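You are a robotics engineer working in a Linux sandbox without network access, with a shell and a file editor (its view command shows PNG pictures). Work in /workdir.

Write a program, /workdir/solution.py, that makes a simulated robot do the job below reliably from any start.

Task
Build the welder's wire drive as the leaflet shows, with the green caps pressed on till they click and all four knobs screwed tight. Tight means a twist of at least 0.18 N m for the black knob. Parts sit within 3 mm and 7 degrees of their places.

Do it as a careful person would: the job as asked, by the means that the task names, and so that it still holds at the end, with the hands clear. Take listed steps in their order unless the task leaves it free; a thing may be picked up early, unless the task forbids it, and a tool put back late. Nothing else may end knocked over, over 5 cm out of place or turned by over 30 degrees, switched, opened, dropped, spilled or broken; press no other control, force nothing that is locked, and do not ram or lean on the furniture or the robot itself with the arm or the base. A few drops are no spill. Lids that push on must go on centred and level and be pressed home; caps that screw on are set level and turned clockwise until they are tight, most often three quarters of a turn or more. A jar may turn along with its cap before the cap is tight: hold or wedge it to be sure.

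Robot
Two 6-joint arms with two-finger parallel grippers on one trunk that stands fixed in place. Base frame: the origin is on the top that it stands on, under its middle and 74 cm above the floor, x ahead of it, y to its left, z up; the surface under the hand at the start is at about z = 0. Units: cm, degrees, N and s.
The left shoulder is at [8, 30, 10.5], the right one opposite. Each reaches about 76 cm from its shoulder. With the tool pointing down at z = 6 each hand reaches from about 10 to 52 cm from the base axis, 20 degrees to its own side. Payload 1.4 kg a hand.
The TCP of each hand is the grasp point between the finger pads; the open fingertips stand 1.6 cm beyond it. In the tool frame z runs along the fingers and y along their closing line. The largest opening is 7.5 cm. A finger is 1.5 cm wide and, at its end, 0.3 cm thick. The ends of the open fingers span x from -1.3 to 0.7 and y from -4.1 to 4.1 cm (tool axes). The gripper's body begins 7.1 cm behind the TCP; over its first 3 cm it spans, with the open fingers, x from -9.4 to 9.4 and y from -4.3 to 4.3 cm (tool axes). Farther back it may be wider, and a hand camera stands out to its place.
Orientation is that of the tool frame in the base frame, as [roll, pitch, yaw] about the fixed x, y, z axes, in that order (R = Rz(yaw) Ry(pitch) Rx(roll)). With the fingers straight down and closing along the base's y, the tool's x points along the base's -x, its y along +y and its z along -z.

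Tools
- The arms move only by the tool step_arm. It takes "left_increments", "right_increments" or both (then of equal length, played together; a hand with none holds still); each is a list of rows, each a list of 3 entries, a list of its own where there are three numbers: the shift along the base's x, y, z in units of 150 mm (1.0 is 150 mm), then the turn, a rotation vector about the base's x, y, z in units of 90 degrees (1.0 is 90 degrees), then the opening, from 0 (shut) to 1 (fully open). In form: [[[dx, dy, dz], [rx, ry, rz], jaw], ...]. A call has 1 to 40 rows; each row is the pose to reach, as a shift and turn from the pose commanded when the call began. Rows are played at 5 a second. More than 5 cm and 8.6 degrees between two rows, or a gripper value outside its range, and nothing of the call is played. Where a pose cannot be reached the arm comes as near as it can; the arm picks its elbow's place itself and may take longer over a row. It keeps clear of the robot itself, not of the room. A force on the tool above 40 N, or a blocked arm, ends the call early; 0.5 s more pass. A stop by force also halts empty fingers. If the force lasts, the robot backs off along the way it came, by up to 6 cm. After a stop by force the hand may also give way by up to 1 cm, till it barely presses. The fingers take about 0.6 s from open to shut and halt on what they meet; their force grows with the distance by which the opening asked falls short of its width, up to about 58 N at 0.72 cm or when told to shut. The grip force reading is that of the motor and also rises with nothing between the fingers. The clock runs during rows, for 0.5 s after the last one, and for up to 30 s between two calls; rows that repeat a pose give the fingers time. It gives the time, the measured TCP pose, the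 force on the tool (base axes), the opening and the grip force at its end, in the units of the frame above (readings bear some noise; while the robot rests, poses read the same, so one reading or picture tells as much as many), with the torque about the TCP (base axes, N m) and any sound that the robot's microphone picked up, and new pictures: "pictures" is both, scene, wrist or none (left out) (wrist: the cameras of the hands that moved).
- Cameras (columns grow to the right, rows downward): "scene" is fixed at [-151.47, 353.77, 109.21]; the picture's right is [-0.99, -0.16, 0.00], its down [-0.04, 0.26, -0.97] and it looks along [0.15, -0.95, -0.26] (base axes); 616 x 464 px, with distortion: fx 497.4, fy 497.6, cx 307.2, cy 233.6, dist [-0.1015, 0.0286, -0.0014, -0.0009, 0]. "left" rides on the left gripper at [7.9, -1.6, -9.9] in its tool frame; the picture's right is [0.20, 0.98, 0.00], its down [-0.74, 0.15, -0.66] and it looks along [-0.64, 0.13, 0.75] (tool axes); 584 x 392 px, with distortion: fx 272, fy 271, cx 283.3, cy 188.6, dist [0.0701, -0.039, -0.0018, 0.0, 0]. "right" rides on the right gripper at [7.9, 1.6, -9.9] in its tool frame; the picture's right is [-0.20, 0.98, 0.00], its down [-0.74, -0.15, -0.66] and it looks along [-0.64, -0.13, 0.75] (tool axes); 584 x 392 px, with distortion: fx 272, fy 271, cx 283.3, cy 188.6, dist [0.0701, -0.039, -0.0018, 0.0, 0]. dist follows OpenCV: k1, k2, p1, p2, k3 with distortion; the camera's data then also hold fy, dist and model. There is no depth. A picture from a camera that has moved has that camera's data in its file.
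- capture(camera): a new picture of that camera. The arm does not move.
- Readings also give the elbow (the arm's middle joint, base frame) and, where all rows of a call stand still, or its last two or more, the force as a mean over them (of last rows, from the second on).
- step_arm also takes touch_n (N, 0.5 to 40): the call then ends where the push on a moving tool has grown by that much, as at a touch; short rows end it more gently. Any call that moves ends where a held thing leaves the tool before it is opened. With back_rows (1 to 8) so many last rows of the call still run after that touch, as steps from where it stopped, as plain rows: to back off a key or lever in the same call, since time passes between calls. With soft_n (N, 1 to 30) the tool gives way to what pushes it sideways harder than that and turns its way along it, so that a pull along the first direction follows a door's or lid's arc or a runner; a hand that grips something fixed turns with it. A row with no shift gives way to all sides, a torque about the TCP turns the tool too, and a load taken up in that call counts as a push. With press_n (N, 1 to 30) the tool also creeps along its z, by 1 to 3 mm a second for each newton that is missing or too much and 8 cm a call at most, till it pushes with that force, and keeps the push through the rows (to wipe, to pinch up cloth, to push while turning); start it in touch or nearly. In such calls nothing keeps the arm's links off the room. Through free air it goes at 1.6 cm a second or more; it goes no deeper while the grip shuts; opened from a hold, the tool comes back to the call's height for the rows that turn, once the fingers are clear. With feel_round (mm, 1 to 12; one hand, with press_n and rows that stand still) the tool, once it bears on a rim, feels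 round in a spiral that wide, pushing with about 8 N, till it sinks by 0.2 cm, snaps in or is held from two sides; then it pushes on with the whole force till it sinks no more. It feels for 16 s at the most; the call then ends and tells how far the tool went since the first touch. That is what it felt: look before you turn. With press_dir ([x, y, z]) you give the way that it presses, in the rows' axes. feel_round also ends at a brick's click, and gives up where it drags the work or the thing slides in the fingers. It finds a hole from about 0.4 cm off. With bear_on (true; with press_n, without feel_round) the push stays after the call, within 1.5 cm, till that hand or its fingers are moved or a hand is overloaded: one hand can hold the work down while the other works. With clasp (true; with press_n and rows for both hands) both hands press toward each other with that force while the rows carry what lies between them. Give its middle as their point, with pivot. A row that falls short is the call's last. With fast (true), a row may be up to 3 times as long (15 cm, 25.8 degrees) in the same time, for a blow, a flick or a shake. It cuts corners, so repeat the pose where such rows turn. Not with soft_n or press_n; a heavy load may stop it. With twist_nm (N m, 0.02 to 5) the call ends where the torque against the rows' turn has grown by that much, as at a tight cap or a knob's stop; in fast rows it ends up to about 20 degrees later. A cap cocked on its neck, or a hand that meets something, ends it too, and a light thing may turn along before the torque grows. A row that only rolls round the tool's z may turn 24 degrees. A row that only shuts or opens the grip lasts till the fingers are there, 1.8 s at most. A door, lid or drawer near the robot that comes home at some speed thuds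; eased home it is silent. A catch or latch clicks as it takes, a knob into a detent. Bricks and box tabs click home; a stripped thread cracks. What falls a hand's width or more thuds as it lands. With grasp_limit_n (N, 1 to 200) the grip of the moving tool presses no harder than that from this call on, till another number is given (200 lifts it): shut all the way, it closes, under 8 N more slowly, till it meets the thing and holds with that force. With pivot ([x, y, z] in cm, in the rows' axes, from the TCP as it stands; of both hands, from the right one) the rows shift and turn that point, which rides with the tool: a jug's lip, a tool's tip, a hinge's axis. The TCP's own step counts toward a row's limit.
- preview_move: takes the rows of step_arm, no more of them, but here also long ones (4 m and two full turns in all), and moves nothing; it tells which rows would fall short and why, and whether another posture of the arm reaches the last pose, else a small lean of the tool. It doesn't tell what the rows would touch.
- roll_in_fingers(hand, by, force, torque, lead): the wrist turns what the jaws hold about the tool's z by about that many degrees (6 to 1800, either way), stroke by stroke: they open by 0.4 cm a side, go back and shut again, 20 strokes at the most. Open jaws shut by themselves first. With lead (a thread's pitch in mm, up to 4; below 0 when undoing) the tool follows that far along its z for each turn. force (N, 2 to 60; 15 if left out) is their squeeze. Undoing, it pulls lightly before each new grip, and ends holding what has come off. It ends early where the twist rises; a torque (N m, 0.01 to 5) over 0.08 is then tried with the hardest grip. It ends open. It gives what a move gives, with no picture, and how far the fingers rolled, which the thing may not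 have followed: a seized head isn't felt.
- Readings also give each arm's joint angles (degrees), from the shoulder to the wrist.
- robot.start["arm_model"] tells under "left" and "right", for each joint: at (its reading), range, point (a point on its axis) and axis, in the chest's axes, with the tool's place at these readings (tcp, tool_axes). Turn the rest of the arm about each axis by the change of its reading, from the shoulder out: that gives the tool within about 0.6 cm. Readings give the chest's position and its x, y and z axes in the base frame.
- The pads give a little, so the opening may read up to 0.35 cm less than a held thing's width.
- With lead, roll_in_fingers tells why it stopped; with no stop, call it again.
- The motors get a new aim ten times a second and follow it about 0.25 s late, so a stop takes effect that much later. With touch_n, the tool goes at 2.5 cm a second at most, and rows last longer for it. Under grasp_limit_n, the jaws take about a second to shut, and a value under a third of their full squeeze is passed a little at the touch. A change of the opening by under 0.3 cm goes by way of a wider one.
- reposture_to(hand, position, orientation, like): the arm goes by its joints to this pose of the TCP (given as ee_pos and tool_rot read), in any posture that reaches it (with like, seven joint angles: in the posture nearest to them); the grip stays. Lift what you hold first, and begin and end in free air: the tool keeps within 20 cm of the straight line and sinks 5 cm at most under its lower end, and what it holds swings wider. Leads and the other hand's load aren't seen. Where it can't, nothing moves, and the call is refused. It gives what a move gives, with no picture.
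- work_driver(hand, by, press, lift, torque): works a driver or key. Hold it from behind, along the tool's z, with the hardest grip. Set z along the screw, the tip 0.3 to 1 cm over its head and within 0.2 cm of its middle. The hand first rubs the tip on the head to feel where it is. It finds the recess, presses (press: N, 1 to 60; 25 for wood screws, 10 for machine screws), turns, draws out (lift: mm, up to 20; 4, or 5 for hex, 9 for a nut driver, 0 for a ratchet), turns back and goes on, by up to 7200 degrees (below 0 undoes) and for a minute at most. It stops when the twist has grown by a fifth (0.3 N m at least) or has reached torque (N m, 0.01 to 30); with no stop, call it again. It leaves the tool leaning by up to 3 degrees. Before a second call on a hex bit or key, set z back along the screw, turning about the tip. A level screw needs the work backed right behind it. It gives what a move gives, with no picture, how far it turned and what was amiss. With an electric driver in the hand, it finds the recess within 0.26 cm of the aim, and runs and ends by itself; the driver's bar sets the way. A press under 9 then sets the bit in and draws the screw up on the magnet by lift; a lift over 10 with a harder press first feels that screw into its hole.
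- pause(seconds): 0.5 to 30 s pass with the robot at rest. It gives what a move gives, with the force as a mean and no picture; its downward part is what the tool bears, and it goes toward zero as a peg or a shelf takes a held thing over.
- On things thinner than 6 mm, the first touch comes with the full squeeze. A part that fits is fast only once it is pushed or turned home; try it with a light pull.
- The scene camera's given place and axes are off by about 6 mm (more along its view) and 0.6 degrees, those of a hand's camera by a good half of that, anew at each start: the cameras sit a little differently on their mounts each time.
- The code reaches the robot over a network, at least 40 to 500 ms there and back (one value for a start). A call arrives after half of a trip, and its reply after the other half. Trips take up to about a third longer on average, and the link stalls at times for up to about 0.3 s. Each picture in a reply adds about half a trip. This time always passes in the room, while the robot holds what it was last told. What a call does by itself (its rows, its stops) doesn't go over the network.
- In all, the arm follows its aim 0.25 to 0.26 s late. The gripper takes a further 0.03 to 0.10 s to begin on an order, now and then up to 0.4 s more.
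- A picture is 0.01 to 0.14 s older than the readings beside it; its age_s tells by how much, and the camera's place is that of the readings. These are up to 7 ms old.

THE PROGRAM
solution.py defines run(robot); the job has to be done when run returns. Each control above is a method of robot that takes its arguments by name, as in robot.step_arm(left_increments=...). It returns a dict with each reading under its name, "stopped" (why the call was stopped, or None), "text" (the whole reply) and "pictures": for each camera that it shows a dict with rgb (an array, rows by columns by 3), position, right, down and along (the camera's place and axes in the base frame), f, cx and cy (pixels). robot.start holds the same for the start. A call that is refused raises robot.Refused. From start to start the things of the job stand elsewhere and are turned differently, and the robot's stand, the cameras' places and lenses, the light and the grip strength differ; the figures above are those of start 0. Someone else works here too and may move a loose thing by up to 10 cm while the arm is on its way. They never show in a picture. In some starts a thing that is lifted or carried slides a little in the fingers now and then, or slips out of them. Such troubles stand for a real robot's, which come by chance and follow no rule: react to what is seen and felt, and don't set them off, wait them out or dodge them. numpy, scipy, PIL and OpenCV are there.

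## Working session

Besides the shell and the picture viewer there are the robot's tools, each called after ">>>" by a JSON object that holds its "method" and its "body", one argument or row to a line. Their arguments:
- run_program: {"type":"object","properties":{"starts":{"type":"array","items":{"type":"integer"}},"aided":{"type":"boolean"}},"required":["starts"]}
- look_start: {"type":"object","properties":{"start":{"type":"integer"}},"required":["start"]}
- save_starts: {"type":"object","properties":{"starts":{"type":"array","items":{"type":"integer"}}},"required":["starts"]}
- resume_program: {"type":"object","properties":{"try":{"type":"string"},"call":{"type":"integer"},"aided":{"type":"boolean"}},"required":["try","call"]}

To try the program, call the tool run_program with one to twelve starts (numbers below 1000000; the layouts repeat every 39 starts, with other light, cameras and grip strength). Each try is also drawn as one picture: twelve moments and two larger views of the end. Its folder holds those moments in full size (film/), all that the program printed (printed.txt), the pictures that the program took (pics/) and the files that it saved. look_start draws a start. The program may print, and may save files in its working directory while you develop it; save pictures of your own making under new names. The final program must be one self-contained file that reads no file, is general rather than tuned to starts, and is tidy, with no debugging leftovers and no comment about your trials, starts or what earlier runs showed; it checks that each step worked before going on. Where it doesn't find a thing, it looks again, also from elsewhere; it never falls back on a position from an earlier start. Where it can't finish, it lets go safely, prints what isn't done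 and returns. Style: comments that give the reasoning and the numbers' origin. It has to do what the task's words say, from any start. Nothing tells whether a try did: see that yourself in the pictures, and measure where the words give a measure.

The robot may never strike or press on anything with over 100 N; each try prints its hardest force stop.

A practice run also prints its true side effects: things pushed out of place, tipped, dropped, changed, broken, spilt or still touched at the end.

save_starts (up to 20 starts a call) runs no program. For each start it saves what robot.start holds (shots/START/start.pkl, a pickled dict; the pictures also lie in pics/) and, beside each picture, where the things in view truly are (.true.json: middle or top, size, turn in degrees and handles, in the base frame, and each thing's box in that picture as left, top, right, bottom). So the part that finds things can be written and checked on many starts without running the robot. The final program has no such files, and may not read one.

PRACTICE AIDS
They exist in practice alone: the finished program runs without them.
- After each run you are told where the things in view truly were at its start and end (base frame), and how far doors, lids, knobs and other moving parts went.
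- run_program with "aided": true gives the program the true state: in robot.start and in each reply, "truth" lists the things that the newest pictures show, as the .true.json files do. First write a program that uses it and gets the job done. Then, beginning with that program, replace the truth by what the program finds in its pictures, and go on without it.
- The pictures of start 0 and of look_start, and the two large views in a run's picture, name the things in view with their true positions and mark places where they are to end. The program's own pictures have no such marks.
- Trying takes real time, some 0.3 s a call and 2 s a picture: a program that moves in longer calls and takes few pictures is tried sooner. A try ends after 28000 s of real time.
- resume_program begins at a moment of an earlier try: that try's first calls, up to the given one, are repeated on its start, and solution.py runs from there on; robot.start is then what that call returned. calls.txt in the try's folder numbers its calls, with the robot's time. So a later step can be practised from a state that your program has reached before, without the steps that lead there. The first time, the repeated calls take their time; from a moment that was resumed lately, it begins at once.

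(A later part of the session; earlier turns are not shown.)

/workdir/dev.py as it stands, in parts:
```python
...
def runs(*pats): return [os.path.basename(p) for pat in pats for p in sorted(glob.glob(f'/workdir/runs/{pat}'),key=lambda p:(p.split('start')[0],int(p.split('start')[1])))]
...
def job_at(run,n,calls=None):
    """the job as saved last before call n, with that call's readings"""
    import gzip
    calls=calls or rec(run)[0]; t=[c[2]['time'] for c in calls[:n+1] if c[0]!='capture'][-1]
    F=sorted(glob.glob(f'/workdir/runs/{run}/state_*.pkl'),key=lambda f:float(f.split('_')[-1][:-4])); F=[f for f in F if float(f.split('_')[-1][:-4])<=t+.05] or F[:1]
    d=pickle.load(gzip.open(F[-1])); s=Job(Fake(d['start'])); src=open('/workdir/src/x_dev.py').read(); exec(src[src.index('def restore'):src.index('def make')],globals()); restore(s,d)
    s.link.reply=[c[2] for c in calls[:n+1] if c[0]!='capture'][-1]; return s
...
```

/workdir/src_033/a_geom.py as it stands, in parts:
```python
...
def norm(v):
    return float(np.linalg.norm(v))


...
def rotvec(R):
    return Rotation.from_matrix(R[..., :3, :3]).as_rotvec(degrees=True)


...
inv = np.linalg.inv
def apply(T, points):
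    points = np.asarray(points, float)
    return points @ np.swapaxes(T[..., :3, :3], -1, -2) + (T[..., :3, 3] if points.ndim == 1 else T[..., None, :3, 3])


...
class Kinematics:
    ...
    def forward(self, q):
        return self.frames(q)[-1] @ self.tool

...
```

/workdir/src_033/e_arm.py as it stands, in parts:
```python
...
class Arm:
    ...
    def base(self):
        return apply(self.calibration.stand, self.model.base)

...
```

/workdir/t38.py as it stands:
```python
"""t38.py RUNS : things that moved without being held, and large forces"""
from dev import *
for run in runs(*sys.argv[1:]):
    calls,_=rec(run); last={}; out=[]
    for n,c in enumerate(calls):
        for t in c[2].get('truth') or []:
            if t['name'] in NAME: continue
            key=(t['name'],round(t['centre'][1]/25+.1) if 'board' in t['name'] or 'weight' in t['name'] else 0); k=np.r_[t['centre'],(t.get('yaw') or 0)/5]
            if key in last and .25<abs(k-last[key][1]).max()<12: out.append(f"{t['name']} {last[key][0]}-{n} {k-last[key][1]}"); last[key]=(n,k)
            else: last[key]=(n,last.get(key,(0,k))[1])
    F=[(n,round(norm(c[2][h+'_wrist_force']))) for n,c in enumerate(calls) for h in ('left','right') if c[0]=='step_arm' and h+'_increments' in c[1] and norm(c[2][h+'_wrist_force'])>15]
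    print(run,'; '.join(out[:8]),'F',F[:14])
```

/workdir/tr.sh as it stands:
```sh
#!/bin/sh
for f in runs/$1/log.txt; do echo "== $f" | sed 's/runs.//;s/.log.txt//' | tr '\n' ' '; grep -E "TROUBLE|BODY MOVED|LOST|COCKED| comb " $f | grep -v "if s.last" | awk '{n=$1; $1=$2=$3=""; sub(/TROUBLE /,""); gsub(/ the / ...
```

>>> {"method": "run_program", "body": {
  "starts": [32,33,34,35,36,37,38,39,43,80,29,30],
  "aided": true
}}

```text
start 32: the program ran to its end; ended at 1690 s after 1224 calls; force stops 0; side effects: none; picture: runs/033_start32/film.png
truly, at the start (base frame, cm): white drive gear middle [11.5, -15.6, 0.6], turned -128.0 degrees; grooved steel roller middle [6.4, -47.6, 0.6], turned 155.0 degrees; blue pressure arm middle [39.5, -21.9, 2.6], turned 15.0 degrees; red tensioner middle [45.8, 1.8, 1.0], turned -142.0 degrees; black pressure roller middle [20.0, -1.0, 0.6], turned 125.0 degrees; yellow wire guide middle [28.1, -8.0, 2.3], turned 127.0 degrees; white drive gear middle [32.4, -55.5, 1.5], turned -45.0 degrees; grooved steel roller middle [42.8, -46.4, 0.6], turned -177.0 degrees; blue pressure arm middle [34.6, -63.8, 2.6], turned -89.0 degrees; red tensioner middle [45.8, -58.5, 0.8], turned -120.0 degrees; black pressure roller middle [22.3, -67.5, 1.5], turned 100.0 degrees; yellow wire guide middle [16.1, -72.6, 2.3], turned -25.0 degrees; brass pinion middle [31.6, 0.8, 1.2], turned 113.0 degrees; orange middle guide middle [45.6, -80.0, 1.4], turned -143.0 degrees; green axle cap middle [32.9, -11.8, 1.6], turned -42.0 degrees; black knob middle [42.0, -30.9, 0.9], turned 174.0 degrees
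truly, at the end (base frame, cm): white drive gear middle [24.2, -43.6, 6.8], turned 120.0 degrees; grooved steel roller middle [24.3, -43.5, 8.0], turned -179.0 degrees; blue pressure arm middle [29.4, -34.0, 7.9], turned -120.0 degrees; red tensioner middle [31.9, -36.4, 7.2], turned -90.0 degrees; black pressure roller middle [28.0, -43.5, 8.0], turned 46.0 degrees; yellow wire guide middle [26.2, -47.6, 7.6], turned 89.0 degrees; white drive gear middle [24.3, -36.5, 6.8], turned -45.0 degrees; grooved steel roller middle [24.3, -36.5, 8.0], turned 101.0 degrees; blue pressure arm middle [29.4, -46.0, 7.9], turned 120.0 degrees; red tensioner middle [31.8, -43.6, 7.2], turned -91.0 degrees; black pressure roller middle [28.0, -36.5, 8.0], turned 150.0 degrees; yellow wire guide middle [26.2, -32.4, 7.6], turned -90.0 degrees; brass pinion middle [21.8, -39.9, 7.4], turned 33.0 degrees; orange middle guide middle [26.2, -40.0, 7.6], turned 90.0 degrees; green axle cap middle [28.0, -43.6, 9.4], turned -110.0 degrees; black knob middle [30.7, -31.8, 9.5], turned -148.0 degrees
ALL DONE

start 33: the program ran to its end; ended at 1837 s after 979 calls; force stops 0; side effects: none; picture: runs/033_start33/film.png
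truly, at the start (base frame, cm): white drive gear middle [18.6, -24.4, 0.6], turned 69.0 degrees; grooved steel roller middle [42.4, 6.9, 0.6], turned -154.0 degrees; blue pressure arm middle [32.2, -0.6, 2.6], turned -176.0 degrees; grooved steel roller middle [27.5, -69.5, 1.5], turned 157.0 degrees; blue pressure arm middle [22.9, -51.1, 2.6], turned 118.0 degrees; yellow wire guide middle [47.6, -30.9, 1.4], turned -113.0 degrees; green axle cap middle [35.1, -57.7, 1.6], turned -112.0 degrees; black knob middle [46.4, -67.0, 1.8], turned 63.0 degrees; black knob middle [49.4, -51.5, 1.2], turned -158.0 degrees; contact tip box middle [53.5, 20.0, 1.4], turned -90.0 degrees; drive parts board middle [34.5, -60.0, 0.5], turned -90.0 degrees; orange spatter blanket middle [24.5, 38.9, 2.3], its own corners [[22.6, 40.0, 0.1], [19.7, 25.6, 2.7], [24.0, 37.9, 6.7], [31.9, 54.5, 0.6]], 24% lying open; gas nozzle box middle [61.5, 20.0, 1.8], turned -90.0 degrees; blanket weight middle [32.4, 58.5, 2.3], turned -90.0 degrees; wire drive body middle [33.5, -35.0, 4.9], turned -90.0 degrees; drive roller box middle [69.5, 20.0, 1.6], turned -90.0 degrees
truly, at the end (base frame, cm): wire drive body middle [33.5, -35.0, 4.9], turned -90.0 degrees; orange spatter blanket middle [24.5, 38.9, 2.3], its own corners [[22.6, 40.0, 0.1], [19.7, 25.6, 2.7], [24.0, 37.9, 6.7], [31.9, 54.5, 0.6]], 24% lying open; leaflet middle [63.2, -35.0, 13.3], turned -89.0 degrees
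ALL DONE

start 34: the program ran to its end; ended at 1947 s after 1155 calls; force stops 0; side effects: none; picture: runs/033_start34/film.png
truly, at the start (base frame, cm): white drive gear middle [18.4, 10.9, 1.1], turned 167.0 degrees; grooved steel roller middle [47.1, 7.9, 1.5], turned -7.0 degrees; yellow wire guide middle [34.8, 16.5, 2.3], turned 162.0 degrees; white drive gear middle [38.7, -41.8, 1.5], turned -168.0 degrees; grooved steel roller middle [35.8, -54.2, 0.6], turned -147.0 degrees; blue pressure arm middle [46.7, -38.4, 2.6], turned 22.0 degrees; brass pinion middle [41.8, 24.5, 1.2], turned 4.0 degrees; orange middle guide middle [32.7, -46.0, 2.3], turned -116.0 degrees; black knob middle [41.6, 8.0, 1.8], turned -151.0 degrees; black knob middle [42.2, 17.9, 1.8], turned 22.0 degrees; drive parts board middle [34.5, -40.0, 0.5], turned -90.0 degrees; wire drive body middle [33.5, -15.0, 4.9], turned -90.0 degrees; contact tip box middle [53.5, 40.0, 1.4], turned -90.0 degrees; drive parts board middle [34.5, 10.0, 0.5], turned -90.0 degrees; gas nozzle box middle [61.5, 40.0, 1.8], turned -90.0 degrees; leaflet middle [62.9, -13.0, 13.3], turned -90.0 degrees
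truly, at the end (base frame, cm): white drive gear middle [29.4, -18.6, 6.8], turned 106.0 degrees; grooved steel roller middle [29.3, -11.4, 8.0], turned -30.0 degrees; blue pressure arm middle [34.4, -9.0, 7.9], turned -120.0 degrees; black pressure roller middle [33.0, -18.5, 8.0], turned -125.0 degrees; yellow wire guide middle [31.2, -7.4, 7.6], turned -92.0 degrees; white drive gear middle [29.3, -11.4, 6.8], turned -75.0 degrees; blue pressure arm middle [34.4, -21.0, 7.9], turned 120.0 degrees; red tensioner middle [36.8, -11.5, 7.2], turned -90.0 degrees; black pressure roller middle [33.0, -11.6, 8.0], turned -45.0 degrees; brass pinion middle [26.8, -15.0, 7.4], turned -117.0 degrees; orange middle guide middle [31.2, -15.0, 7.6], turned 90.0 degrees; green axle cap middle [32.9, -18.5, 9.4], turned 85.0 degrees; black knob middle [29.3, -11.4, 9.6], turned -166.0 degrees; black knob middle [35.7, -6.8, 9.5], turned -83.0 degrees; green axle cap middle [33.0, -11.5, 9.4], turned -68.0 degrees; wire drive body middle [33.5, -15.0, 4.9], turned -90.0 degrees
truly, parts that move: brown carton left wall turns from 90 (shut) to 0 (open) degrees: 2 at the start, 2 to 2 on the way, 2 at the end; brown carton left top flap turns from 90 (shut) to 0 (open) degrees: 0 at the start, 0 to 0 on the way, 0 at the end; brown carton left bottom flap turns from 90 (shut) to 0 (open) degrees: 0 at the start, 0 to 0 on the way, 0 at the end; brown carton back top flap turns from 90 (shut) to 0 (open) degrees: 0 at the start, 0 to 0 on the way, 0 at the end; brown carton back bottom flap turns from 90 (shut) to 0 (open) degrees: 0 at the start, 0 to 0 on the way, 0 at the end; brown carton back wall turns from 90 (shut) to 0 (open) degrees: 178 at the start, 178 to 178 on the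 way, 178 at the end
ALL DONE

start 35: the program ran to its end; ended at 1962 s after 921 calls; force stops 0; side effects: none; picture: runs/033_start35/film.png
truly, at the start (base frame, cm): white drive gear middle [31.7, 35.6, 0.6], turned -58.0 degrees; blue pressure arm middle [44.4, 21.5, 2.6], turned -18.0 degrees; red tensioner middle [47.8, 6.5, 1.0], turned 106.0 degrees; yellow wire guide middle [46.8, -10.6, 1.4], turned -99.0 degrees; white drive gear middle [30.2, -36.8, 1.5], turned -171.0 degrees; grooved steel roller middle [32.6, -29.2, 1.5], turned -21.0 degrees; black pressure roller middle [37.0, -44.4, 0.6], turned -113.0 degrees; brass pinion middle [49.8, 29.6, 1.7], turned 38.0 degrees; black knob middle [35.4, 21.6, 1.8], turned 170.0 degrees; green axle cap middle [41.0, -31.4, 1.6], turned 84.0 degrees; black knob middle [54.6, -28.4, 0.9], turned 160.0 degrees; drive parts board middle [34.5, -30.0, 0.5], turned -90.0 degrees; drive parts board middle [34.5, 20.0, 0.5], turned -90.0 degrees; contact tip box middle [53.5, 50.0, 1.4], turned -90.0 degrees; wire drive body middle [33.5, -5.0, 4.9], turned -90.0 degrees; red tape gun middle [50.9, -55.0, 2.9], turned 0.0 degrees
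truly, at the end (base frame, cm): white drive gear middle [29.3, -1.5, 6.8], turned 90.0 degrees; grooved steel roller middle [29.3, -1.4, 8.0], turned -138.0 degrees; blue pressure arm middle [34.4, 1.0, 7.9], turned -120.0 degrees; red tensioner middle [36.8, -1.4, 7.2], turned -89.0 degrees; black pressure roller middle [33.0, -1.5, 8.0], turned -106.0 degrees; yellow wire guide middle [31.2, 2.5, 7.6], turned -90.0 degrees; brass pinion middle [26.8, -5.0, 7.4], turned 6.0 degrees; orange middle guide middle [31.1, -5.0, 7.6], turned 90.0 degrees; green axle cap middle [33.0, -1.5, 9.4], turned -110.0 degrees; black knob middle [29.3, -1.4, 9.6], turned 164.0 degrees; black knob middle [35.7, 3.2, 9.5], turned 132.0 degrees; drive parts board middle [34.5, 20.0, 0.5], turned -90.0 degrees; drive parts board middle [34.5, -30.0, 0.5], turned -90.0 degrees
ALL DONE

start 36: the program ran to its end; ended at 1886 s after 1594 calls; force stops 0; side effects: none; picture: runs/033_start36/film.png
truly, at the start (base frame, cm): white drive gear middle [29.1, 36.7, 0.6], turned 97.0 degrees; grooved steel roller middle [38.3, 19.7, 1.5], turned 126.0 degrees; blue pressure arm middle [43.8, 12.9, 2.6], turned 1.0 degrees; black pressure roller middle [52.0, 27.8, 0.6], turned 69.0 degrees; white drive gear middle [33.2, -31.3, 1.5], turned -25.0 degrees; grooved steel roller middle [56.4, -35.2, 0.6], turned 68.0 degrees; blue pressure arm middle [42.9, -30.0, 2.6], turned 28.0 degrees; yellow wire guide middle [45.5, -20.1, 2.3], turned -32.0 degrees; brass pinion middle [47.1, 2.6, 1.2], turned -78.0 degrees; orange middle guide middle [47.4, -6.1, 1.4], turned -109.0 degrees; green axle cap middle [45.3, 37.2, 0.7], turned -77.0 degrees; black knob middle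 [51.8, 34.1, 0.9], turned -120.0 degrees; drive parts board middle [34.5, -30.0, 0.5], turned -90.0 degrees; drive parts board middle [34.5, 20.0, 0.5], turned -90.0 degrees; contact tip box middle [53.5, 50.0, 1.4], turned -90.0 degrees; wire drive body middle [33.5, -5.0, 4.9], turned -90.0 degrees
truly, at the end (base frame, cm): white drive gear middle [29.3, -1.4, 6.8], turned -60.0 degrees; grooved steel roller middle [29.3, -1.3, 8.0], turned 78.0 degrees; blue pressure arm middle [34.4, 1.0, 7.9], turned -120.0 degrees; red tensioner middle [36.9, -1.4, 7.2], turned -90.0 degrees; black pressure roller middle [33.0, -1.4, 8.0], turned 50.0 degrees; yellow wire guide middle [31.2, 2.6, 7.6], turned -90.0 degrees; brass pinion middle [26.8, -5.0, 7.4], turned -103.0 degrees; orange middle guide middle [31.2, -5.0, 7.6], turned -89.0 degrees; green axle cap middle [33.0, -1.4, 9.4], turned -123.0 degrees; black knob middle [29.3, -1.4, 9.6], turned 135.0 degrees; black knob middle [35.7, 3.2, 9.5], turned 174.0 degrees; drive parts board middle [34.5, -30.0, 0.5], turned -90.0 degrees; drive parts board middle [34.5, 20.0, 0.5], turned -90.0 degrees; wire drive body middle [33.5, -5.0, 4.9], turned -90.0 degrees
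ALL DONE

start 37: the program ran to its end; ended at 2169 s after 1689 calls; force stops 0; side effects: none; picture: runs/033_start37/film.png
truly, at the start (base frame, cm): white drive gear middle [23.4, 25.8, 0.6], turned 4.0 degrees; grooved steel roller middle [43.0, 25.3, 0.6], turned -56.0 degrees; black pressure roller middle [46.4, 7.2, 1.5], turned 48.0 degrees; yellow wire guide middle [47.6, -4.3, 1.4], turned 177.0 degrees; white drive gear middle [34.1, -32.1, 1.5], turned 55.0 degrees; blue pressure arm middle [43.9, -25.3, 1.0], turned 0.0 degrees; brass pinion middle [39.3, 14.7, 2.1], turned 134.0 degrees; black knob middle [36.8, -41.5, 1.8], turned 45.0 degrees; drive parts board middle [34.5, -40.0, 0.5], turned -90.0 degrees; wire drive body middle [33.5, -15.0, 4.9], turned -90.0 degrees; contact tip box middle [53.5, 40.0, 1.4], turned -90.0 degrees; drive parts board middle [34.5, 10.0, 0.5], turned -90.0 degrees; gas nozzle box middle [61.5, 40.0, 1.8], turned -90.0 degrees; leaflet middle [61.9, -11.4, 13.3], turned -90.0 degrees; drive roller box middle [69.5, 40.0, 1.6], turned -90.0 degrees; orange spatter blanket middle [24.5, 58.9, 2.3], its own corners [[22.6, 60.0, 0.1], [19.7, 45.6, 2.7], [24.0, 57.9, 6.7], [31.9, 74.5, 0.6]], 24% lying open
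truly, at the end (base frame, cm): black knob middle [35.7, -6.8, 9.5], turned -38.0 degrees; wire drive body middle [33.4, -15.0, 4.9], turned -90.0 degrees; drive parts board middle [34.5, -40.0, 0.5], turned -90.0 degrees
truly, parts that move: brown carton left wall turns from 90 (shut) to 0 (open) degrees: 2 at the start, 2 to 2 on the way, 2 at the end; brown carton left bottom flap turns from 90 (shut) to 0 (open) degrees: 0 at the start, 0 to 0 on the way, 0 at the end; brown carton back wall turns from 90 (shut) to 0 (open) degrees: 178 at the start, 178 to 178 on the way, 178 at the end; brown carton back bottom flap turns from 90 (shut) to 0 (open) degrees: 0 at the start, 0 to 0 on the way, 0 at the end
ALL DONE

start 38: the program ran to its end; ended at 1991 s after 1088 calls; force stops 0; side effects: none; picture: runs/033_start38/film.png
truly, at the start (base frame, cm): grooved steel roller middle [48.4, 26.9, 0.6], turned 125.0 degrees; blue pressure arm middle [38.3, 18.2, 2.6], turned -2.0 degrees; red tensioner middle [37.5, 11.9, 1.9], turned -179.0 degrees; blue pressure arm middle [43.6, -41.8, 2.6], turned -129.0 degrees; red tensioner middle [37.2, -52.5, 1.1], turned 50.0 degrees; orange middle guide middle [47.8, -14.9, 1.4], turned -111.0 degrees; green axle cap middle [41.5, 25.1, 0.7], turned 123.0 degrees; black knob middle [47.9, -6.8, 0.9], turned 123.0 degrees; black knob middle [36.6, -39.0, 1.8], turned 147.0 degrees; drive parts board middle [34.3, -39.8, 0.5], turned -92.0 degrees; wire drive body middle [33.5, -15.0, 4.9], turned -90.0 degrees; contact tip box middle [53.5, 40.0, 1.4], turned -90.0 degrees; drive parts board middle [34.5, 10.0, 0.5], turned -90.0 degrees; gas nozzle box middle [61.5, 40.0, 1.8], turned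 -90.0 degrees; leaflet middle [62.5, -15.0, 13.3], turned -90.0 degrees; drive roller box middle [69.5, 40.0, 1.6], turned -90.0 degrees
truly, at the end (base frame, cm): red tensioner middle [36.9, -18.6, 7.2], turned -91.0 degrees; black pressure roller middle [33.0, -11.6, 8.0], turned 19.0 degrees; white drive gear middle [29.3, -11.5, 6.8], turned -165.0 degrees; grooved steel roller middle [29.3, -11.4, 8.0], turned -174.0 degrees; blue pressure arm middle [34.4, -9.0, 7.9], turned -119.0 degrees; red tensioner middle [36.8, -11.4, 7.2], turned -89.0 degrees; yellow wire guide middle [31.2, -7.4, 7.6], turned -90.0 degrees; orange middle guide middle [31.2, -15.0, 7.6], turned 90.0 degrees; green axle cap middle [32.9, -11.5, 9.4], turned 8.0 degrees; black knob middle [35.7, -23.2, 9.5], turned 15.0 degrees; wire drive body middle [33.5, -15.0, 4.9], turned -90.0 degrees; drive parts board middle [34.3, -39.8, 0.5], turned -92.0 degrees
truly, parts that move: brown carton left bottom flap turns from 90 (shut) to 0 (open) degrees: 0 at the start, 0 to 0 on the way, 0 at the end; brown carton back bottom flap turns from 90 (shut) to 0 (open) degrees: 0 at the start, 0 to 0 on the way, 0 at the end
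ALL DONE

start 39: the program ran to its end; ended at 1616 s after 943 calls; force stops 0; side effects: none; picture: runs/033_start39/film.png
truly, at the start (base frame, cm): blue pressure arm middle [8.9, 44.4, 1.7], turned -110.0 degrees; yellow wire guide middle [40.8, 56.1, 1.4], turned 104.0 degrees; blue pressure arm middle [44.6, -23.5, 1.7], turned 12.0 degrees; brass pinion middle [29.0, 51.7, 1.9], turned -30.0 degrees; black knob middle [49.2, 55.6, 0.9], turned -47.0 degrees; black knob middle [36.0, -12.4, 1.8], turned -17.0 degrees; drive parts board middle [34.5, 40.0, 0.5], turned -90.0 degrees; red tape gun middle [50.9, -35.0, 2.9], turned 0.0 degrees; wire drive body middle [33.5, 15.0, 4.9], turned -90.0 degrees; drive parts board middle [33.8, -9.3, 0.5], turned -91.0 degrees; leaflet middle [62.9, 9.6, 13.3], turned -91.0 degrees; contact tip box middle [53.5, 70.0, 1.4], turned -90.0 degrees
truly, at the end (base frame, cm): white drive gear middle [29.3, 11.4, 6.8], turned -135.0 degrees; grooved steel roller middle [29.3, 11.4, 8.0], turned 34.0 degrees; blue pressure arm middle [34.3, 21.1, 7.9], turned -125.0 degrees; red tensioner middle [36.9, 18.6, 7.2], turned -90.0 degrees; black pressure roller middle [33.0, 11.5, 8.0], turned 138.0 degrees; white drive gear middle [29.3, 18.6, 6.8], turned -75.0 degrees; blue pressure arm middle [34.4, 9.0, 7.9], turned 119.0 degrees; red tensioner middle [36.8, 11.4, 7.2], turned -90.0 degrees; black pressure roller middle [32.7, 18.8, 8.0], turned 152.0 degrees; yellow wire guide middle [31.2, 7.4, 7.6], turned 91.0 degrees; brass pinion middle [26.8, 15.0, 7.4], turned -126.0 degrees; black knob middle [29.3, 11.4, 9.6], turned -118.0 degrees; green axle cap middle [33.0, 11.5, 9.4], turned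 -69.0 degrees; black knob middle [35.7, 23.2, 9.5], turned 169.0 degrees; black knob middle [35.7, 6.8, 9.5], turned -24.0 degrees; wire drive body middle [33.4, 15.0, 4.9], turned -90.0 degrees
ALL DONE

start 43: the program ran to its end; ended at 1800 s after 1187 calls; force stops 0; side effects: none; picture: runs/033_start43/film.png
truly, at the start (base frame, cm): white drive gear middle [28.9, -8.7, 1.5], turned 82.0 degrees; white drive gear middle [29.6, -74.9, 0.6], turned 146.0 degrees; grooved steel roller middle [31.1, -64.0, 1.5], turned -145.0 degrees; blue pressure arm middle [23.4, -51.1, 2.6], turned 163.0 degrees; black pressure roller middle [45.2, -71.8, 1.1], turned 177.0 degrees; yellow wire guide middle [38.6, -73.6, 1.4], turned -129.0 degrees; brass pinion middle [47.5, 2.0, 1.8], turned 95.0 degrees; orange middle guide middle [46.1, -61.9, 2.3], turned -174.0 degrees; black knob middle [49.2, -29.6, 0.9], turned -178.0 degrees; green axle cap middle [45.4, -67.0, 1.6], turned 173.0 degrees; black knob middle [23.0, -76.3, 0.9], turned -17.0 degrees; drive parts board middle [34.6, -60.0, 0.5], turned -87.0 degrees; contact tip box middle [53.5, 20.0, 1.4], turned -90.0 degrees; orange spatter blanket middle [24.5, 38.9, 2.3], its own corners [[22.6, 40.0, 0.1], [19.7, 25.6, 2.7], [24.0, 37.9, 6.7], [31.9, 54.5, 0.6]], 24% lying open; gas nozzle box middle [61.5, 20.0, 1.8], turned -90.0 degrees; wire drive body middle [33.5, -35.0, 4.9], turned -90.0 degrees
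truly, at the end (base frame, cm): brass pinion middle [26.8, -35.0, 7.4], turned -45.0 degrees; wire drive body middle [33.5, -35.0, 4.9], turned -90.0 degrees; orange spatter blanket middle [24.5, 38.9, 2.3], its own corners [[22.6, 40.0, 0.1], [19.7, 25.6, 2.7], [24.0, 37.9, 6.7], [31.9, 54.5, 0.6]], 24% lying open; leaflet middle [62.9, -34.2, 13.3], turned -91.0 degrees; drive parts board middle [34.5, -10.0, 0.5], turned -90.0 degrees
truly, parts that move: brown carton left bottom flap turns from 90 (shut) to 0 (open) degrees: 0 at the start, 0 to 0 on the way, 0 at the end; brown carton back bottom flap turns from 90 (shut) to 0 (open) degrees: 0 at the start, 0 to 0 on the way, 0 at the end; brown carton left wall turns from 90 (shut) to 0 (open) degrees: 2 at the start, 2 to 2 on the way, 2 at the end; brown carton back wall turns from 90 (shut) to 0 (open) degrees: 178 at the start, 178 to 178 on the way, 178 at the end; brown carton back top flap turns from 90 (shut) to 0 (open) degrees: 0 at the start, 0 to 0 on the way, 0 at the end; brown carton left top flap turns from 90 (shut) to 0 (open) degrees: 0 at the start, 0 to 0 on the way, 0 at the end
ALL DONE

start 80: the program ran to its end; ended at 1950 s after 1493 calls; force stops 0; side effects: none; picture: runs/033_start80/film.png
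truly, at the start (base frame, cm): grooved steel roller middle [49.2, 6.4, 0.6], turned 134.0 degrees; blue pressure arm middle [47.9, -14.9, 2.6], turned -70.0 degrees; yellow wire guide middle [39.7, -12.3, 2.3], turned -14.0 degrees; grooved steel roller middle [51.7, -71.3, 0.6], turned 163.0 degrees; yellow wire guide middle [48.6, -46.4, 0.6], turned -19.0 degrees; brass pinion middle [48.1, -5.9, 2.1], turned -36.0 degrees; black knob middle [48.6, -26.2, 0.9], turned -103.0 degrees; wire drive body middle [33.5, -35.0, 4.9], turned -90.0 degrees; contact tip box middle [53.5, 20.0, 1.4], turned -90.0 degrees; orange spatter blanket middle [24.5, 38.9, 2.3], its own corners [[22.6, 40.0, 0.1], [19.7, 25.6, 2.7], [24.0, 37.9, 6.7], [31.9, 54.5, 0.6]], 24% lying open; leaflet middle [62.5, -35.0, 13.3], turned -90.0 degrees; drive parts board middle [34.5, -10.0, 0.5], turned -90.0 degrees; gas nozzle box middle [61.5, 20.0, 1.8], turned -90.0 degrees; blanket weight middle [32.4, 58.5, 2.3], turned -90.0 degrees; drive roller box middle [69.5, 20.0, 1.6], turned -90.0 degrees; red blanket tray middle [58.0, 55.0, 1.5], turned -90.0 degrees
truly, at the end (base frame, cm): wire drive body middle [33.5, -35.0, 4.9], turned -90.0 degrees; orange spatter blanket middle [24.5, 38.9, 2.3], its own corners [[22.6, 40.0, 0.1], [19.7, 25.6, 2.7], [24.0, 37.9, 6.7], [31.9, 54.5, 0.6]], 24% lying open; leaflet middle [62.5, -35.0, 13.3], turned -90.0 degrees; contact tip box middle [53.5, 20.0, 1.4], turned -90.0 degrees
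truly, parts that move: brown carton left wall turns from 90 (shut) to 0 (open) degrees: 2 at the start, 2 to 2 on the way, 2 at the end; brown carton left bottom flap turns from 90 (shut) to 0 (open) degrees: 0 at the start, 0 to 0 on the way, 0 at the end; brown carton back bottom flap turns from 90 (shut) to 0 (open) degrees: 0 at the start, 0 to 0 on the way, 0 at the end; brown carton back wall turns from 90 (shut) to 0 (open) degrees: 178 at the start, 178 to 178 on the way, 178 at the end; brown carton left top flap turns from 90 (shut) to 0 (open) degrees: 0 at the start, 0 to 0 on the way, 0 at the end; brown carton back top flap turns from 90 (shut) to 0 (open) degrees: 0 at the start, 0 to 0 on the way, 0 at the end
ALL DONE

start 29: the program ran to its end; ended at 1697 s after 1102 calls; force stops 1, the hardest at 40 N; side effects: none; picture: runs/033_start29/film.png
truly, at the start (base frame, cm): white drive gear middle [17.9, -51.1, 0.6], turned -66.0 degrees; grooved steel roller middle [19.3, -9.5, 1.1], turned -79.0 degrees; blue pressure arm middle [37.1, -19.1, 2.6], turned -131.0 degrees; red tensioner middle [50.7, -27.9, 0.8], turned -114.0 degrees; black pressure roller middle [55.1, -12.5, 0.6], turned -9.0 degrees; yellow wire guide middle [36.8, -4.3, 1.4], turned -153.0 degrees; grooved steel roller middle [39.0, -76.6, 1.5], turned -13.0 degrees; blue pressure arm middle [10.1, -73.7, 1.7], turned 162.0 degrees; red tensioner middle [38.4, -71.3, 1.9], turned 73.0 degrees; black pressure roller middle [46.2, -62.4, 1.5], turned 142.0 degrees; yellow wire guide middle [41.9, -61.0, 2.3], turned 72.0 degrees; brass pinion middle [11.2, -14.9, 1.2], turned -174.0 degrees; orange middle guide middle [32.5, -78.3, 2.3], turned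 -95.0 degrees; green axle cap middle [18.4, -22.5, 0.7], turned 64.0 degrees; black knob middle [37.8, -26.3, 1.8], turned -62.0 degrees; black knob middle [44.4, -4.3, 0.9], turned 119.0 degrees
truly, at the end (base frame, cm): white drive gear middle [29.3, -41.4, 6.8], turned 164.0 degrees; grooved steel roller middle [29.3, -41.5, 8.0], turned -123.0 degrees; blue pressure arm middle [34.4, -39.0, 7.9], turned -120.0 degrees; red tensioner middle [36.8, -48.6, 7.2], turned -91.0 degrees; black pressure roller middle [33.0, -48.5, 8.0], turned -55.0 degrees; yellow wire guide middle [31.2, -52.6, 7.6], turned 90.0 degrees; white drive gear middle [29.3, -48.6, 6.8], turned -166.0 degrees; grooved steel roller middle [29.4, -48.6, 8.0], turned 31.0 degrees; blue pressure arm middle [34.4, -51.0, 7.9], turned 119.0 degrees; red tensioner middle [36.9, -41.4, 7.2], turned -90.0 degrees; black pressure roller middle [33.0, -41.4, 8.0], turned -143.0 degrees; yellow wire guide middle [31.2, -37.4, 7.6], turned -90.0 degrees; brass pinion middle [26.8, -45.0, 7.4], turned 135.0 degrees; orange middle guide middle [31.2, -45.0, 7.6], turned -90.0 degrees; green axle cap middle [18.4, -22.5, 0.7], turned 64.0 degrees; black knob middle [37.8, -26.3, 1.8], turned -62.0 degrees
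EXC dev limit

start 30: the program ran to its end; ended at 1166 s after 791 calls; force stops 0; side effects: none; picture: runs/033_start30/film.png
truly, at the start (base frame, cm): white drive gear middle [24.6, -12.8, 1.5], turned 151.0 degrees; yellow wire guide middle [51.0, -1.5, 0.6], turned 76.0 degrees; white drive gear middle [38.1, -72.2, 1.2], turned 175.0 degrees; grooved steel roller middle [51.7, -66.4, 0.6], turned 31.0 degrees; blue pressure arm middle [11.7, -64.7, 1.7], turned 73.0 degrees; red tensioner middle [13.2, -56.4, 1.0], turned -74.0 degrees; black pressure roller middle [36.4, -58.4, 1.5], turned -163.0 degrees; yellow wire guide middle [19.1, -40.4, 1.4], turned -25.0 degrees; orange middle guide middle [35.6, -54.0, 2.3], turned -162.0 degrees; green axle cap middle [11.5, -39.8, 0.7], turned 28.0 degrees; black knob middle [46.1, -63.2, 1.8], turned 77.0 degrees; black knob middle [41.5, -50.9, 1.8], turned 14.0 degrees; contact tip box middle [53.5, 20.0, 1.4], turned -90.0 degrees; orange spatter blanket middle [24.5, 38.9, 2.3], its own corners [[22.6, 40.0, 0.1], [19.7, 25.6, 2.7], [24.0, 37.9, 6.7], [31.9, 54.5, 0.6]], 24% lying open; drive parts board middle [34.5, -60.0, 0.5], turned -90.0 degrees; gas nozzle box middle [61.5, 20.0, 1.8], turned -90.0 degrees
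truly, at the end (base frame, cm): blue pressure arm middle [34.3, -28.9, 7.9], turned -122.0 degrees; white drive gear middle [29.3, -31.3, 6.8], turned -105.0 degrees; orange spatter blanket middle [24.5, 38.9, 2.3], its own corners [[22.6, 40.0, 0.1], [19.7, 25.6, 2.7], [24.0, 37.9, 6.7], [31.9, 54.5, 0.6]], 24% lying open; wire drive body middle [33.4, -35.0, 4.9], turned -90.0 degrees
truly, parts that move: brown carton back bottom flap turns from 90 (shut) to 0 (open) degrees: 0 at the start, 0 to 0 on the way, 0 at the end; brown carton left bottom flap turns from 90 (shut) to 0 (open) degrees: 0 at the start, 0 to 0 on the way, 0 at the end
EXC dev limit
```

```bash
cd /workdir; ./tr.sh '033*' | cut -c1-900; python t38.py $(cd runs; ls -d 033*) 2>&1 | grep -v blanket | cut -c1-250 | head -20
```

```text
== 033_start29  | 50:BODY MOVEDx2 | 109:gear is not where it was | 123:fingers missed gear | 137:BODY MOVEDx2 | 239:tensioner is not where it wasx2 | 339:fingers missed tensioner | 366:tensioner is not where it wasx10 | 558:no tensioner can be found | 641:BODY MOVEDx5 | 875:fingers missed cap
== 033_start30  | 134:BODY MOVED | 391:fingers missed yellowx2 | 411:yellow looks different each timex15
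== 033_start32  | 402:steel is not in fingers as it should be | 403:LOST steel [ 41.34 -47.74 5.08]
== 033_start33  | 356:orange does not go in
== 033_start34  | 389:orange does not go in | 591:fingers missed cap | 593:cap is not where it was
== 033_start35 
== 033_start36 
== 033_start37  | 115:gear is not in fingers as it should be | 116:LOST gear [12.04 -6.43 5. ] | 223:arm is not in fingers as it should be | 224:LOST arm [14.89 2.88 4.69] | 455:orange looks different each timex2 | 578:steel is not in fingers as it should be | 579:LOST steel [14.34 1.91 4.75] | 590:steel is not in fingers as it should be | 591:LOST steel [14.4 1.7 4.92] | 646:roller is not where it was
== 033_start38  | 376:orange does not go in | 454:steel does not sit right
== 033_start39  | 213:tensioner cannot be put in as it is held
== 033_start43  | 194:arm does not sit right
== 033_start80  | 449:fingers missed roller | 861:knob is not where it wasx2 | 881:fingers missed knob
033_start29  F [(86, 19), (87, 22), (88, 21), (118, 16), (119, 20), (120, 18), (121, 21), (122, 19)]
033_start32  F []
033_start34  F []
033_start35  F []
033_start36  F []
033_start37  F []
033_start38  F []
033_start39  F [(421, 16), (422, 17), (423, 16)]
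```

```bash
cd /workdir && grep -v "  down\|  hold\|  above" runs/033_start29/log.txt | head -60 | cut -c1-170
```

```text
34 92s c29 SURVEY ['right'] [] 20 17
34 92s c29 STATE 92.5 call 34
36 100s c31 approach pinion [ 10.18 -18.71  -0.47] 0 right cost 3.4 lean 3 score 12.4 [2.66 4.92] False 
38 107s c32 approach pinion [  9.57 -17.45  -0.39] 0 right cost 3.3 lean 8 score 18.4 [1.38 1.34] False 
40 111s c34 approach pinion [  9.59 -17.52  -0.45] 0 right cost 3.3 lean 8 score 19.0 [0.08 0.74] False 
45 119s c34   at grasp [0.12 0.03 0.05]
48 123s c34 fit_in cost 0.7 lean 7 [-33.   4. 109.  66.  92.  -6.]
50 127s c35   body sup 0.37 [0.48 0.58 0.37] [ 1.86 -1.24 -0.67]
50 127s c35 BODY MOVED
50 127s c35   part [-0.61 -0.27  2.89] tilt 0.9 
56 135s c35     rub 0.60 0.03 [0.03 0.03 0.  ] [ 0.09 -0.5  -0.16] [-0.3, -0.8, 7.1]
57 137s c35     rub 0.67 0.14 [-0.14  0.02 -0.01] [-0.61 -2.35 -0.39] [0.9, -1.1, 5.7]
58 139s c35     rub 0.69 0.08 [-0.03 -0.12  0.03] [ 0.56 -0.53 -0.41] [-1.2, 2.1, 5.8]
59 141s c35     rub 0.76 0.14 [-0.03  0.13 -0.03] [-0.87 -1.97 -0.25] [0.1, -3.4, 6.9]
60 143s c35     rub 0.80 0.22 [-0.17 -0.18  0.02] [ 1.14 -1.79 -0.46] [-2.1, 4.9, 4.3]
61 145s c35     rub 0.80 0.13 [ 0.07  0.11 -0.03] [-0.7  -0.54 -0.23] [-1.6, -3.0, 7.2]
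62 148s c35     rub 0.86 0.27 [-0.24 -0.13 -0.  ] [ 0.63 -2.57 -0.44] [2.5, -0.4, 4.6]
63 150s c35     rub 0.85 0.05 [ 0.05  0.01 -0.  ] [ 0.16 -0.19 -0.27] [-3.7, -0.8, 7.0]
64 152s c35     rub 0.97 0.17 [-0.15  0.07 -0.06] [-1.01 -2.49 -0.43] [1.7, 0.2, 5.5]
65 155s c35     rub 1.03 0.13 [-0.02 -0.18  0.04] [ 1.12  0.11 -0.51] [-3.5, 3.9, 5.4]
66 157s c35     rub 1.12 0.43 [-0.02  0.44 -0.6 ] [-1.08 -1.5  -0.31] [0.3, -2.3, 0.6]
66 157s c35   felt [-0.09  0.5   1.58] [0.3, -2.3, 0.6] [-1.24 -1.08 -0.35]
70 161s c35   body sup 0.56 [-0.16  0.26  0.22] [ 1.24 -1.28 -0.37]
70 161s c35   part [0.   0.02 0.09] tilt 0.6 
75 167s c36   body sup 0.56 [0.11 0.22 0.08] [ 0.96 -0.93 -0.25]
75 167s c36   RESULT pinion sup 0.51 off 0.04 turn 0.1 
75 167s c36 STATE 166.9 call 76
77 183s c41 approach gear [ 18.76 -51.46   0.78] 0 right cost 5.3 lean 7 score 15.3 [1.16 0.18] False 
79 187s c42 approach gear [ 18.5  -51.49   0.73] 0 right cost 5.3 lean 0 score 18.7 [0.28 0.09] False 
87 198s c42   at grasp [-0.01 -0.17 -0.24]
90 202s c42 fit_in cost 2.0 lean 1 [-13.   4. 111.  68.  89. -75.]
92 211s c49   body sup 0.54 [-1.02 -0.95 -0.1 ] [-0.31  1.21 -0.4 ]
92 211s c49 BODY MOVED
92 211s c49   part [0.75 0.92 4.67] tilt 1.3 
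102 229s c50   body sup 0.49 [ 0.04 -0.09  0.03] [0.07 0.51 0.05]
102 229s c50   part [-0.1   0.02  0.14] tilt 0.6 
107 236s c50   body sup 0.51 [ 0.07  0.01 -0.12] [-0.08  0.32 -0.15]
107 236s c50   RESULT gear sup 0.66 off 0.07 turn 0.4 
107 236s c50 STATE 235.5 call 138
109 242s c53 TROUBLE the gear is not where it was
109 242s c53 STATE 242.0 call 144
111 249s c55 approach gear [ 17.55 -37.19   0.59] 0 right cost 6.0 lean 15 score 13.0 [2.82 3.26] False 
113 262s c57 approach gear [ 17.92 -36.99   0.67] 0 right cost 11.3 lean 30 score 19.2 [0.43 0.33] False 
121 273s c57   at grasp [0.36 0.05 0.04]
123 276s c57 TROUBLE the fingers missed the gear
123 276s c57 STATE 275.9 call 196
125 294s c62 approach gear [ 17.85 -37.16   0.62] 0 right cost 15.5 lean 30 score 20.0 [0.19 0.19] False 
132 304s c62   at grasp [0.11 0.18 0.12]
135 308s c62 fit_in cost 2.9 lean 28 [-36.  -5. 121.  43. 103.  21.]
137 313s c69   body sup 0.56 [ 1.55  1.25 -0.09] [ 0.53 -0.79  0.77]
137 313s c69 BODY MOVED
137 313s c69   part [-1.83 -0.92  4.78] tilt 0.6 
144 329s c69     rub 0.60 0.03 [0.03 0.03 0.  ] [-0.57 -0.25  0.14] [-2.4, 0.7, 6.3]
145 330s c69     rub 0.67 0.26 [-0.29 -0.02 -0.56] [-1.14 -1.31 -0.19] [2.0, -0.4, 0.3]
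145 330s c69   felt [-0.35 -0.07  1.76] [2.0, -0.4, 0.3] [-1.76 -1.4  -0.14]
149 334s c69   body sup 0.57 [-0.31 -0.08 -0.11] [ 0.24 -0.78 -0.19]
149 334s c69   part [ 0.03 -0.02  0.02] tilt 1.0 
154 340s c69   body sup 0.56 [-0.09 -0.13 -0.17] [ 0.27 -0.71  0.  ]
154 340s c70   RESULT gear sup 0.53 off 0.02 turn 0.3 
154 340s c70 STATE 340.0 call 284
```

```bash
cd /workdir && cat t59.py; cat > t62.py <<'E'
"""t62.py RUNS: residuals of the sightings in the first state"""
from dev import *
for run in runs(*sys.argv[1:]):
    try: s=job_at(run,int(os.environ.get('N',0)))
    except Exception as e: print(run,e); continue
    for a in s.arms:
        c=a.calibration; q,T,P,W=map(np.array,zip(*c.sightings)); E=c.forward(q)@inv(T); M=np.hstack([apply(E,P[:,None])[:,0]-P,rotvec(E)])
        r=np.linalg.norm((W@M[...,None])[...,0],axis=1)
        print(run,a.name,r.round(1) if len(r)<12 else (len(r),np.median(r).round(1),np.sort(r)[-4:].round(1)),'prior',norm(c.state).round(1),'offsets',c.offsets.round(1),'base',a.base.round(1))
E
python t62.py 032_start29 '033*'; python see.py 033_start29 5-22
```

```text
"""replay find_body on the first pictures"""
from dev import *
run=sys.argv[1]; calls,notes=rec(run); s=Scout(Fake(calls[0][2])); ims=[]
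import inspect
src=open('src/f_find.py').read(); src=src[src.index('def find_plate'):src.index('def family_mask')].replace('    # A whole','    S.append(int(score))\n    # A whole'); exec(src)
PAL=np.array([(60,90,60),(200,160,110),(130,130,130),(0,255,0),(0,0,255),(255,0,0),(255,255,0),(255,128,0),(170,140,0),(0,0,0)],'uint8')
for n,(name,kw,o) in enumerate(calls[:int(sys.argv[2])]):
    if name=='step_arm': s.link.reply=o
    if name=='capture':
        arm=[a for a in s.bench.arms if a.name==kw['camera']][0]; p=pic_of(calls[n])
        if n<5: arm.find_mount(p); continue
        v=View(p,arm.tool@arm.mount); S=[]; m=find_body(v,arm.fingers(v)); print(n,arm.name,S,m.support)
        c=v.colours(grown(v.silhouette(*arm.fingers(v)[:2]),5)); ims+=[draw(v,p['rgb'],[(BODY,m.T,[],(0,255,0))] if m.T is not None else [],1),draw(v,PAL[c],[],1)]
os.path.exists('pics/m.png') and os.remove('pics/m.png'); mont(ims[0:6:2]+ims[1:6:2],'pics/m.png',3,1,False)Traceback (most recent call last):
  File "/workdir/t62.py", line 9, in <module>
    print(run,a.name,r.round(1) if len(r)<12 else (len(r),np.median(r).round(1),np.sort(r)[-4:].round(1)),'prior',norm(c.state).round(1),'offsets',c.offsets.round(1),'base',a.base.round(1))
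                                                                                                                  ^^^^^^^^^^^^^^^^^^^
AttributeError: 'float' object has no attribute 'round'
```

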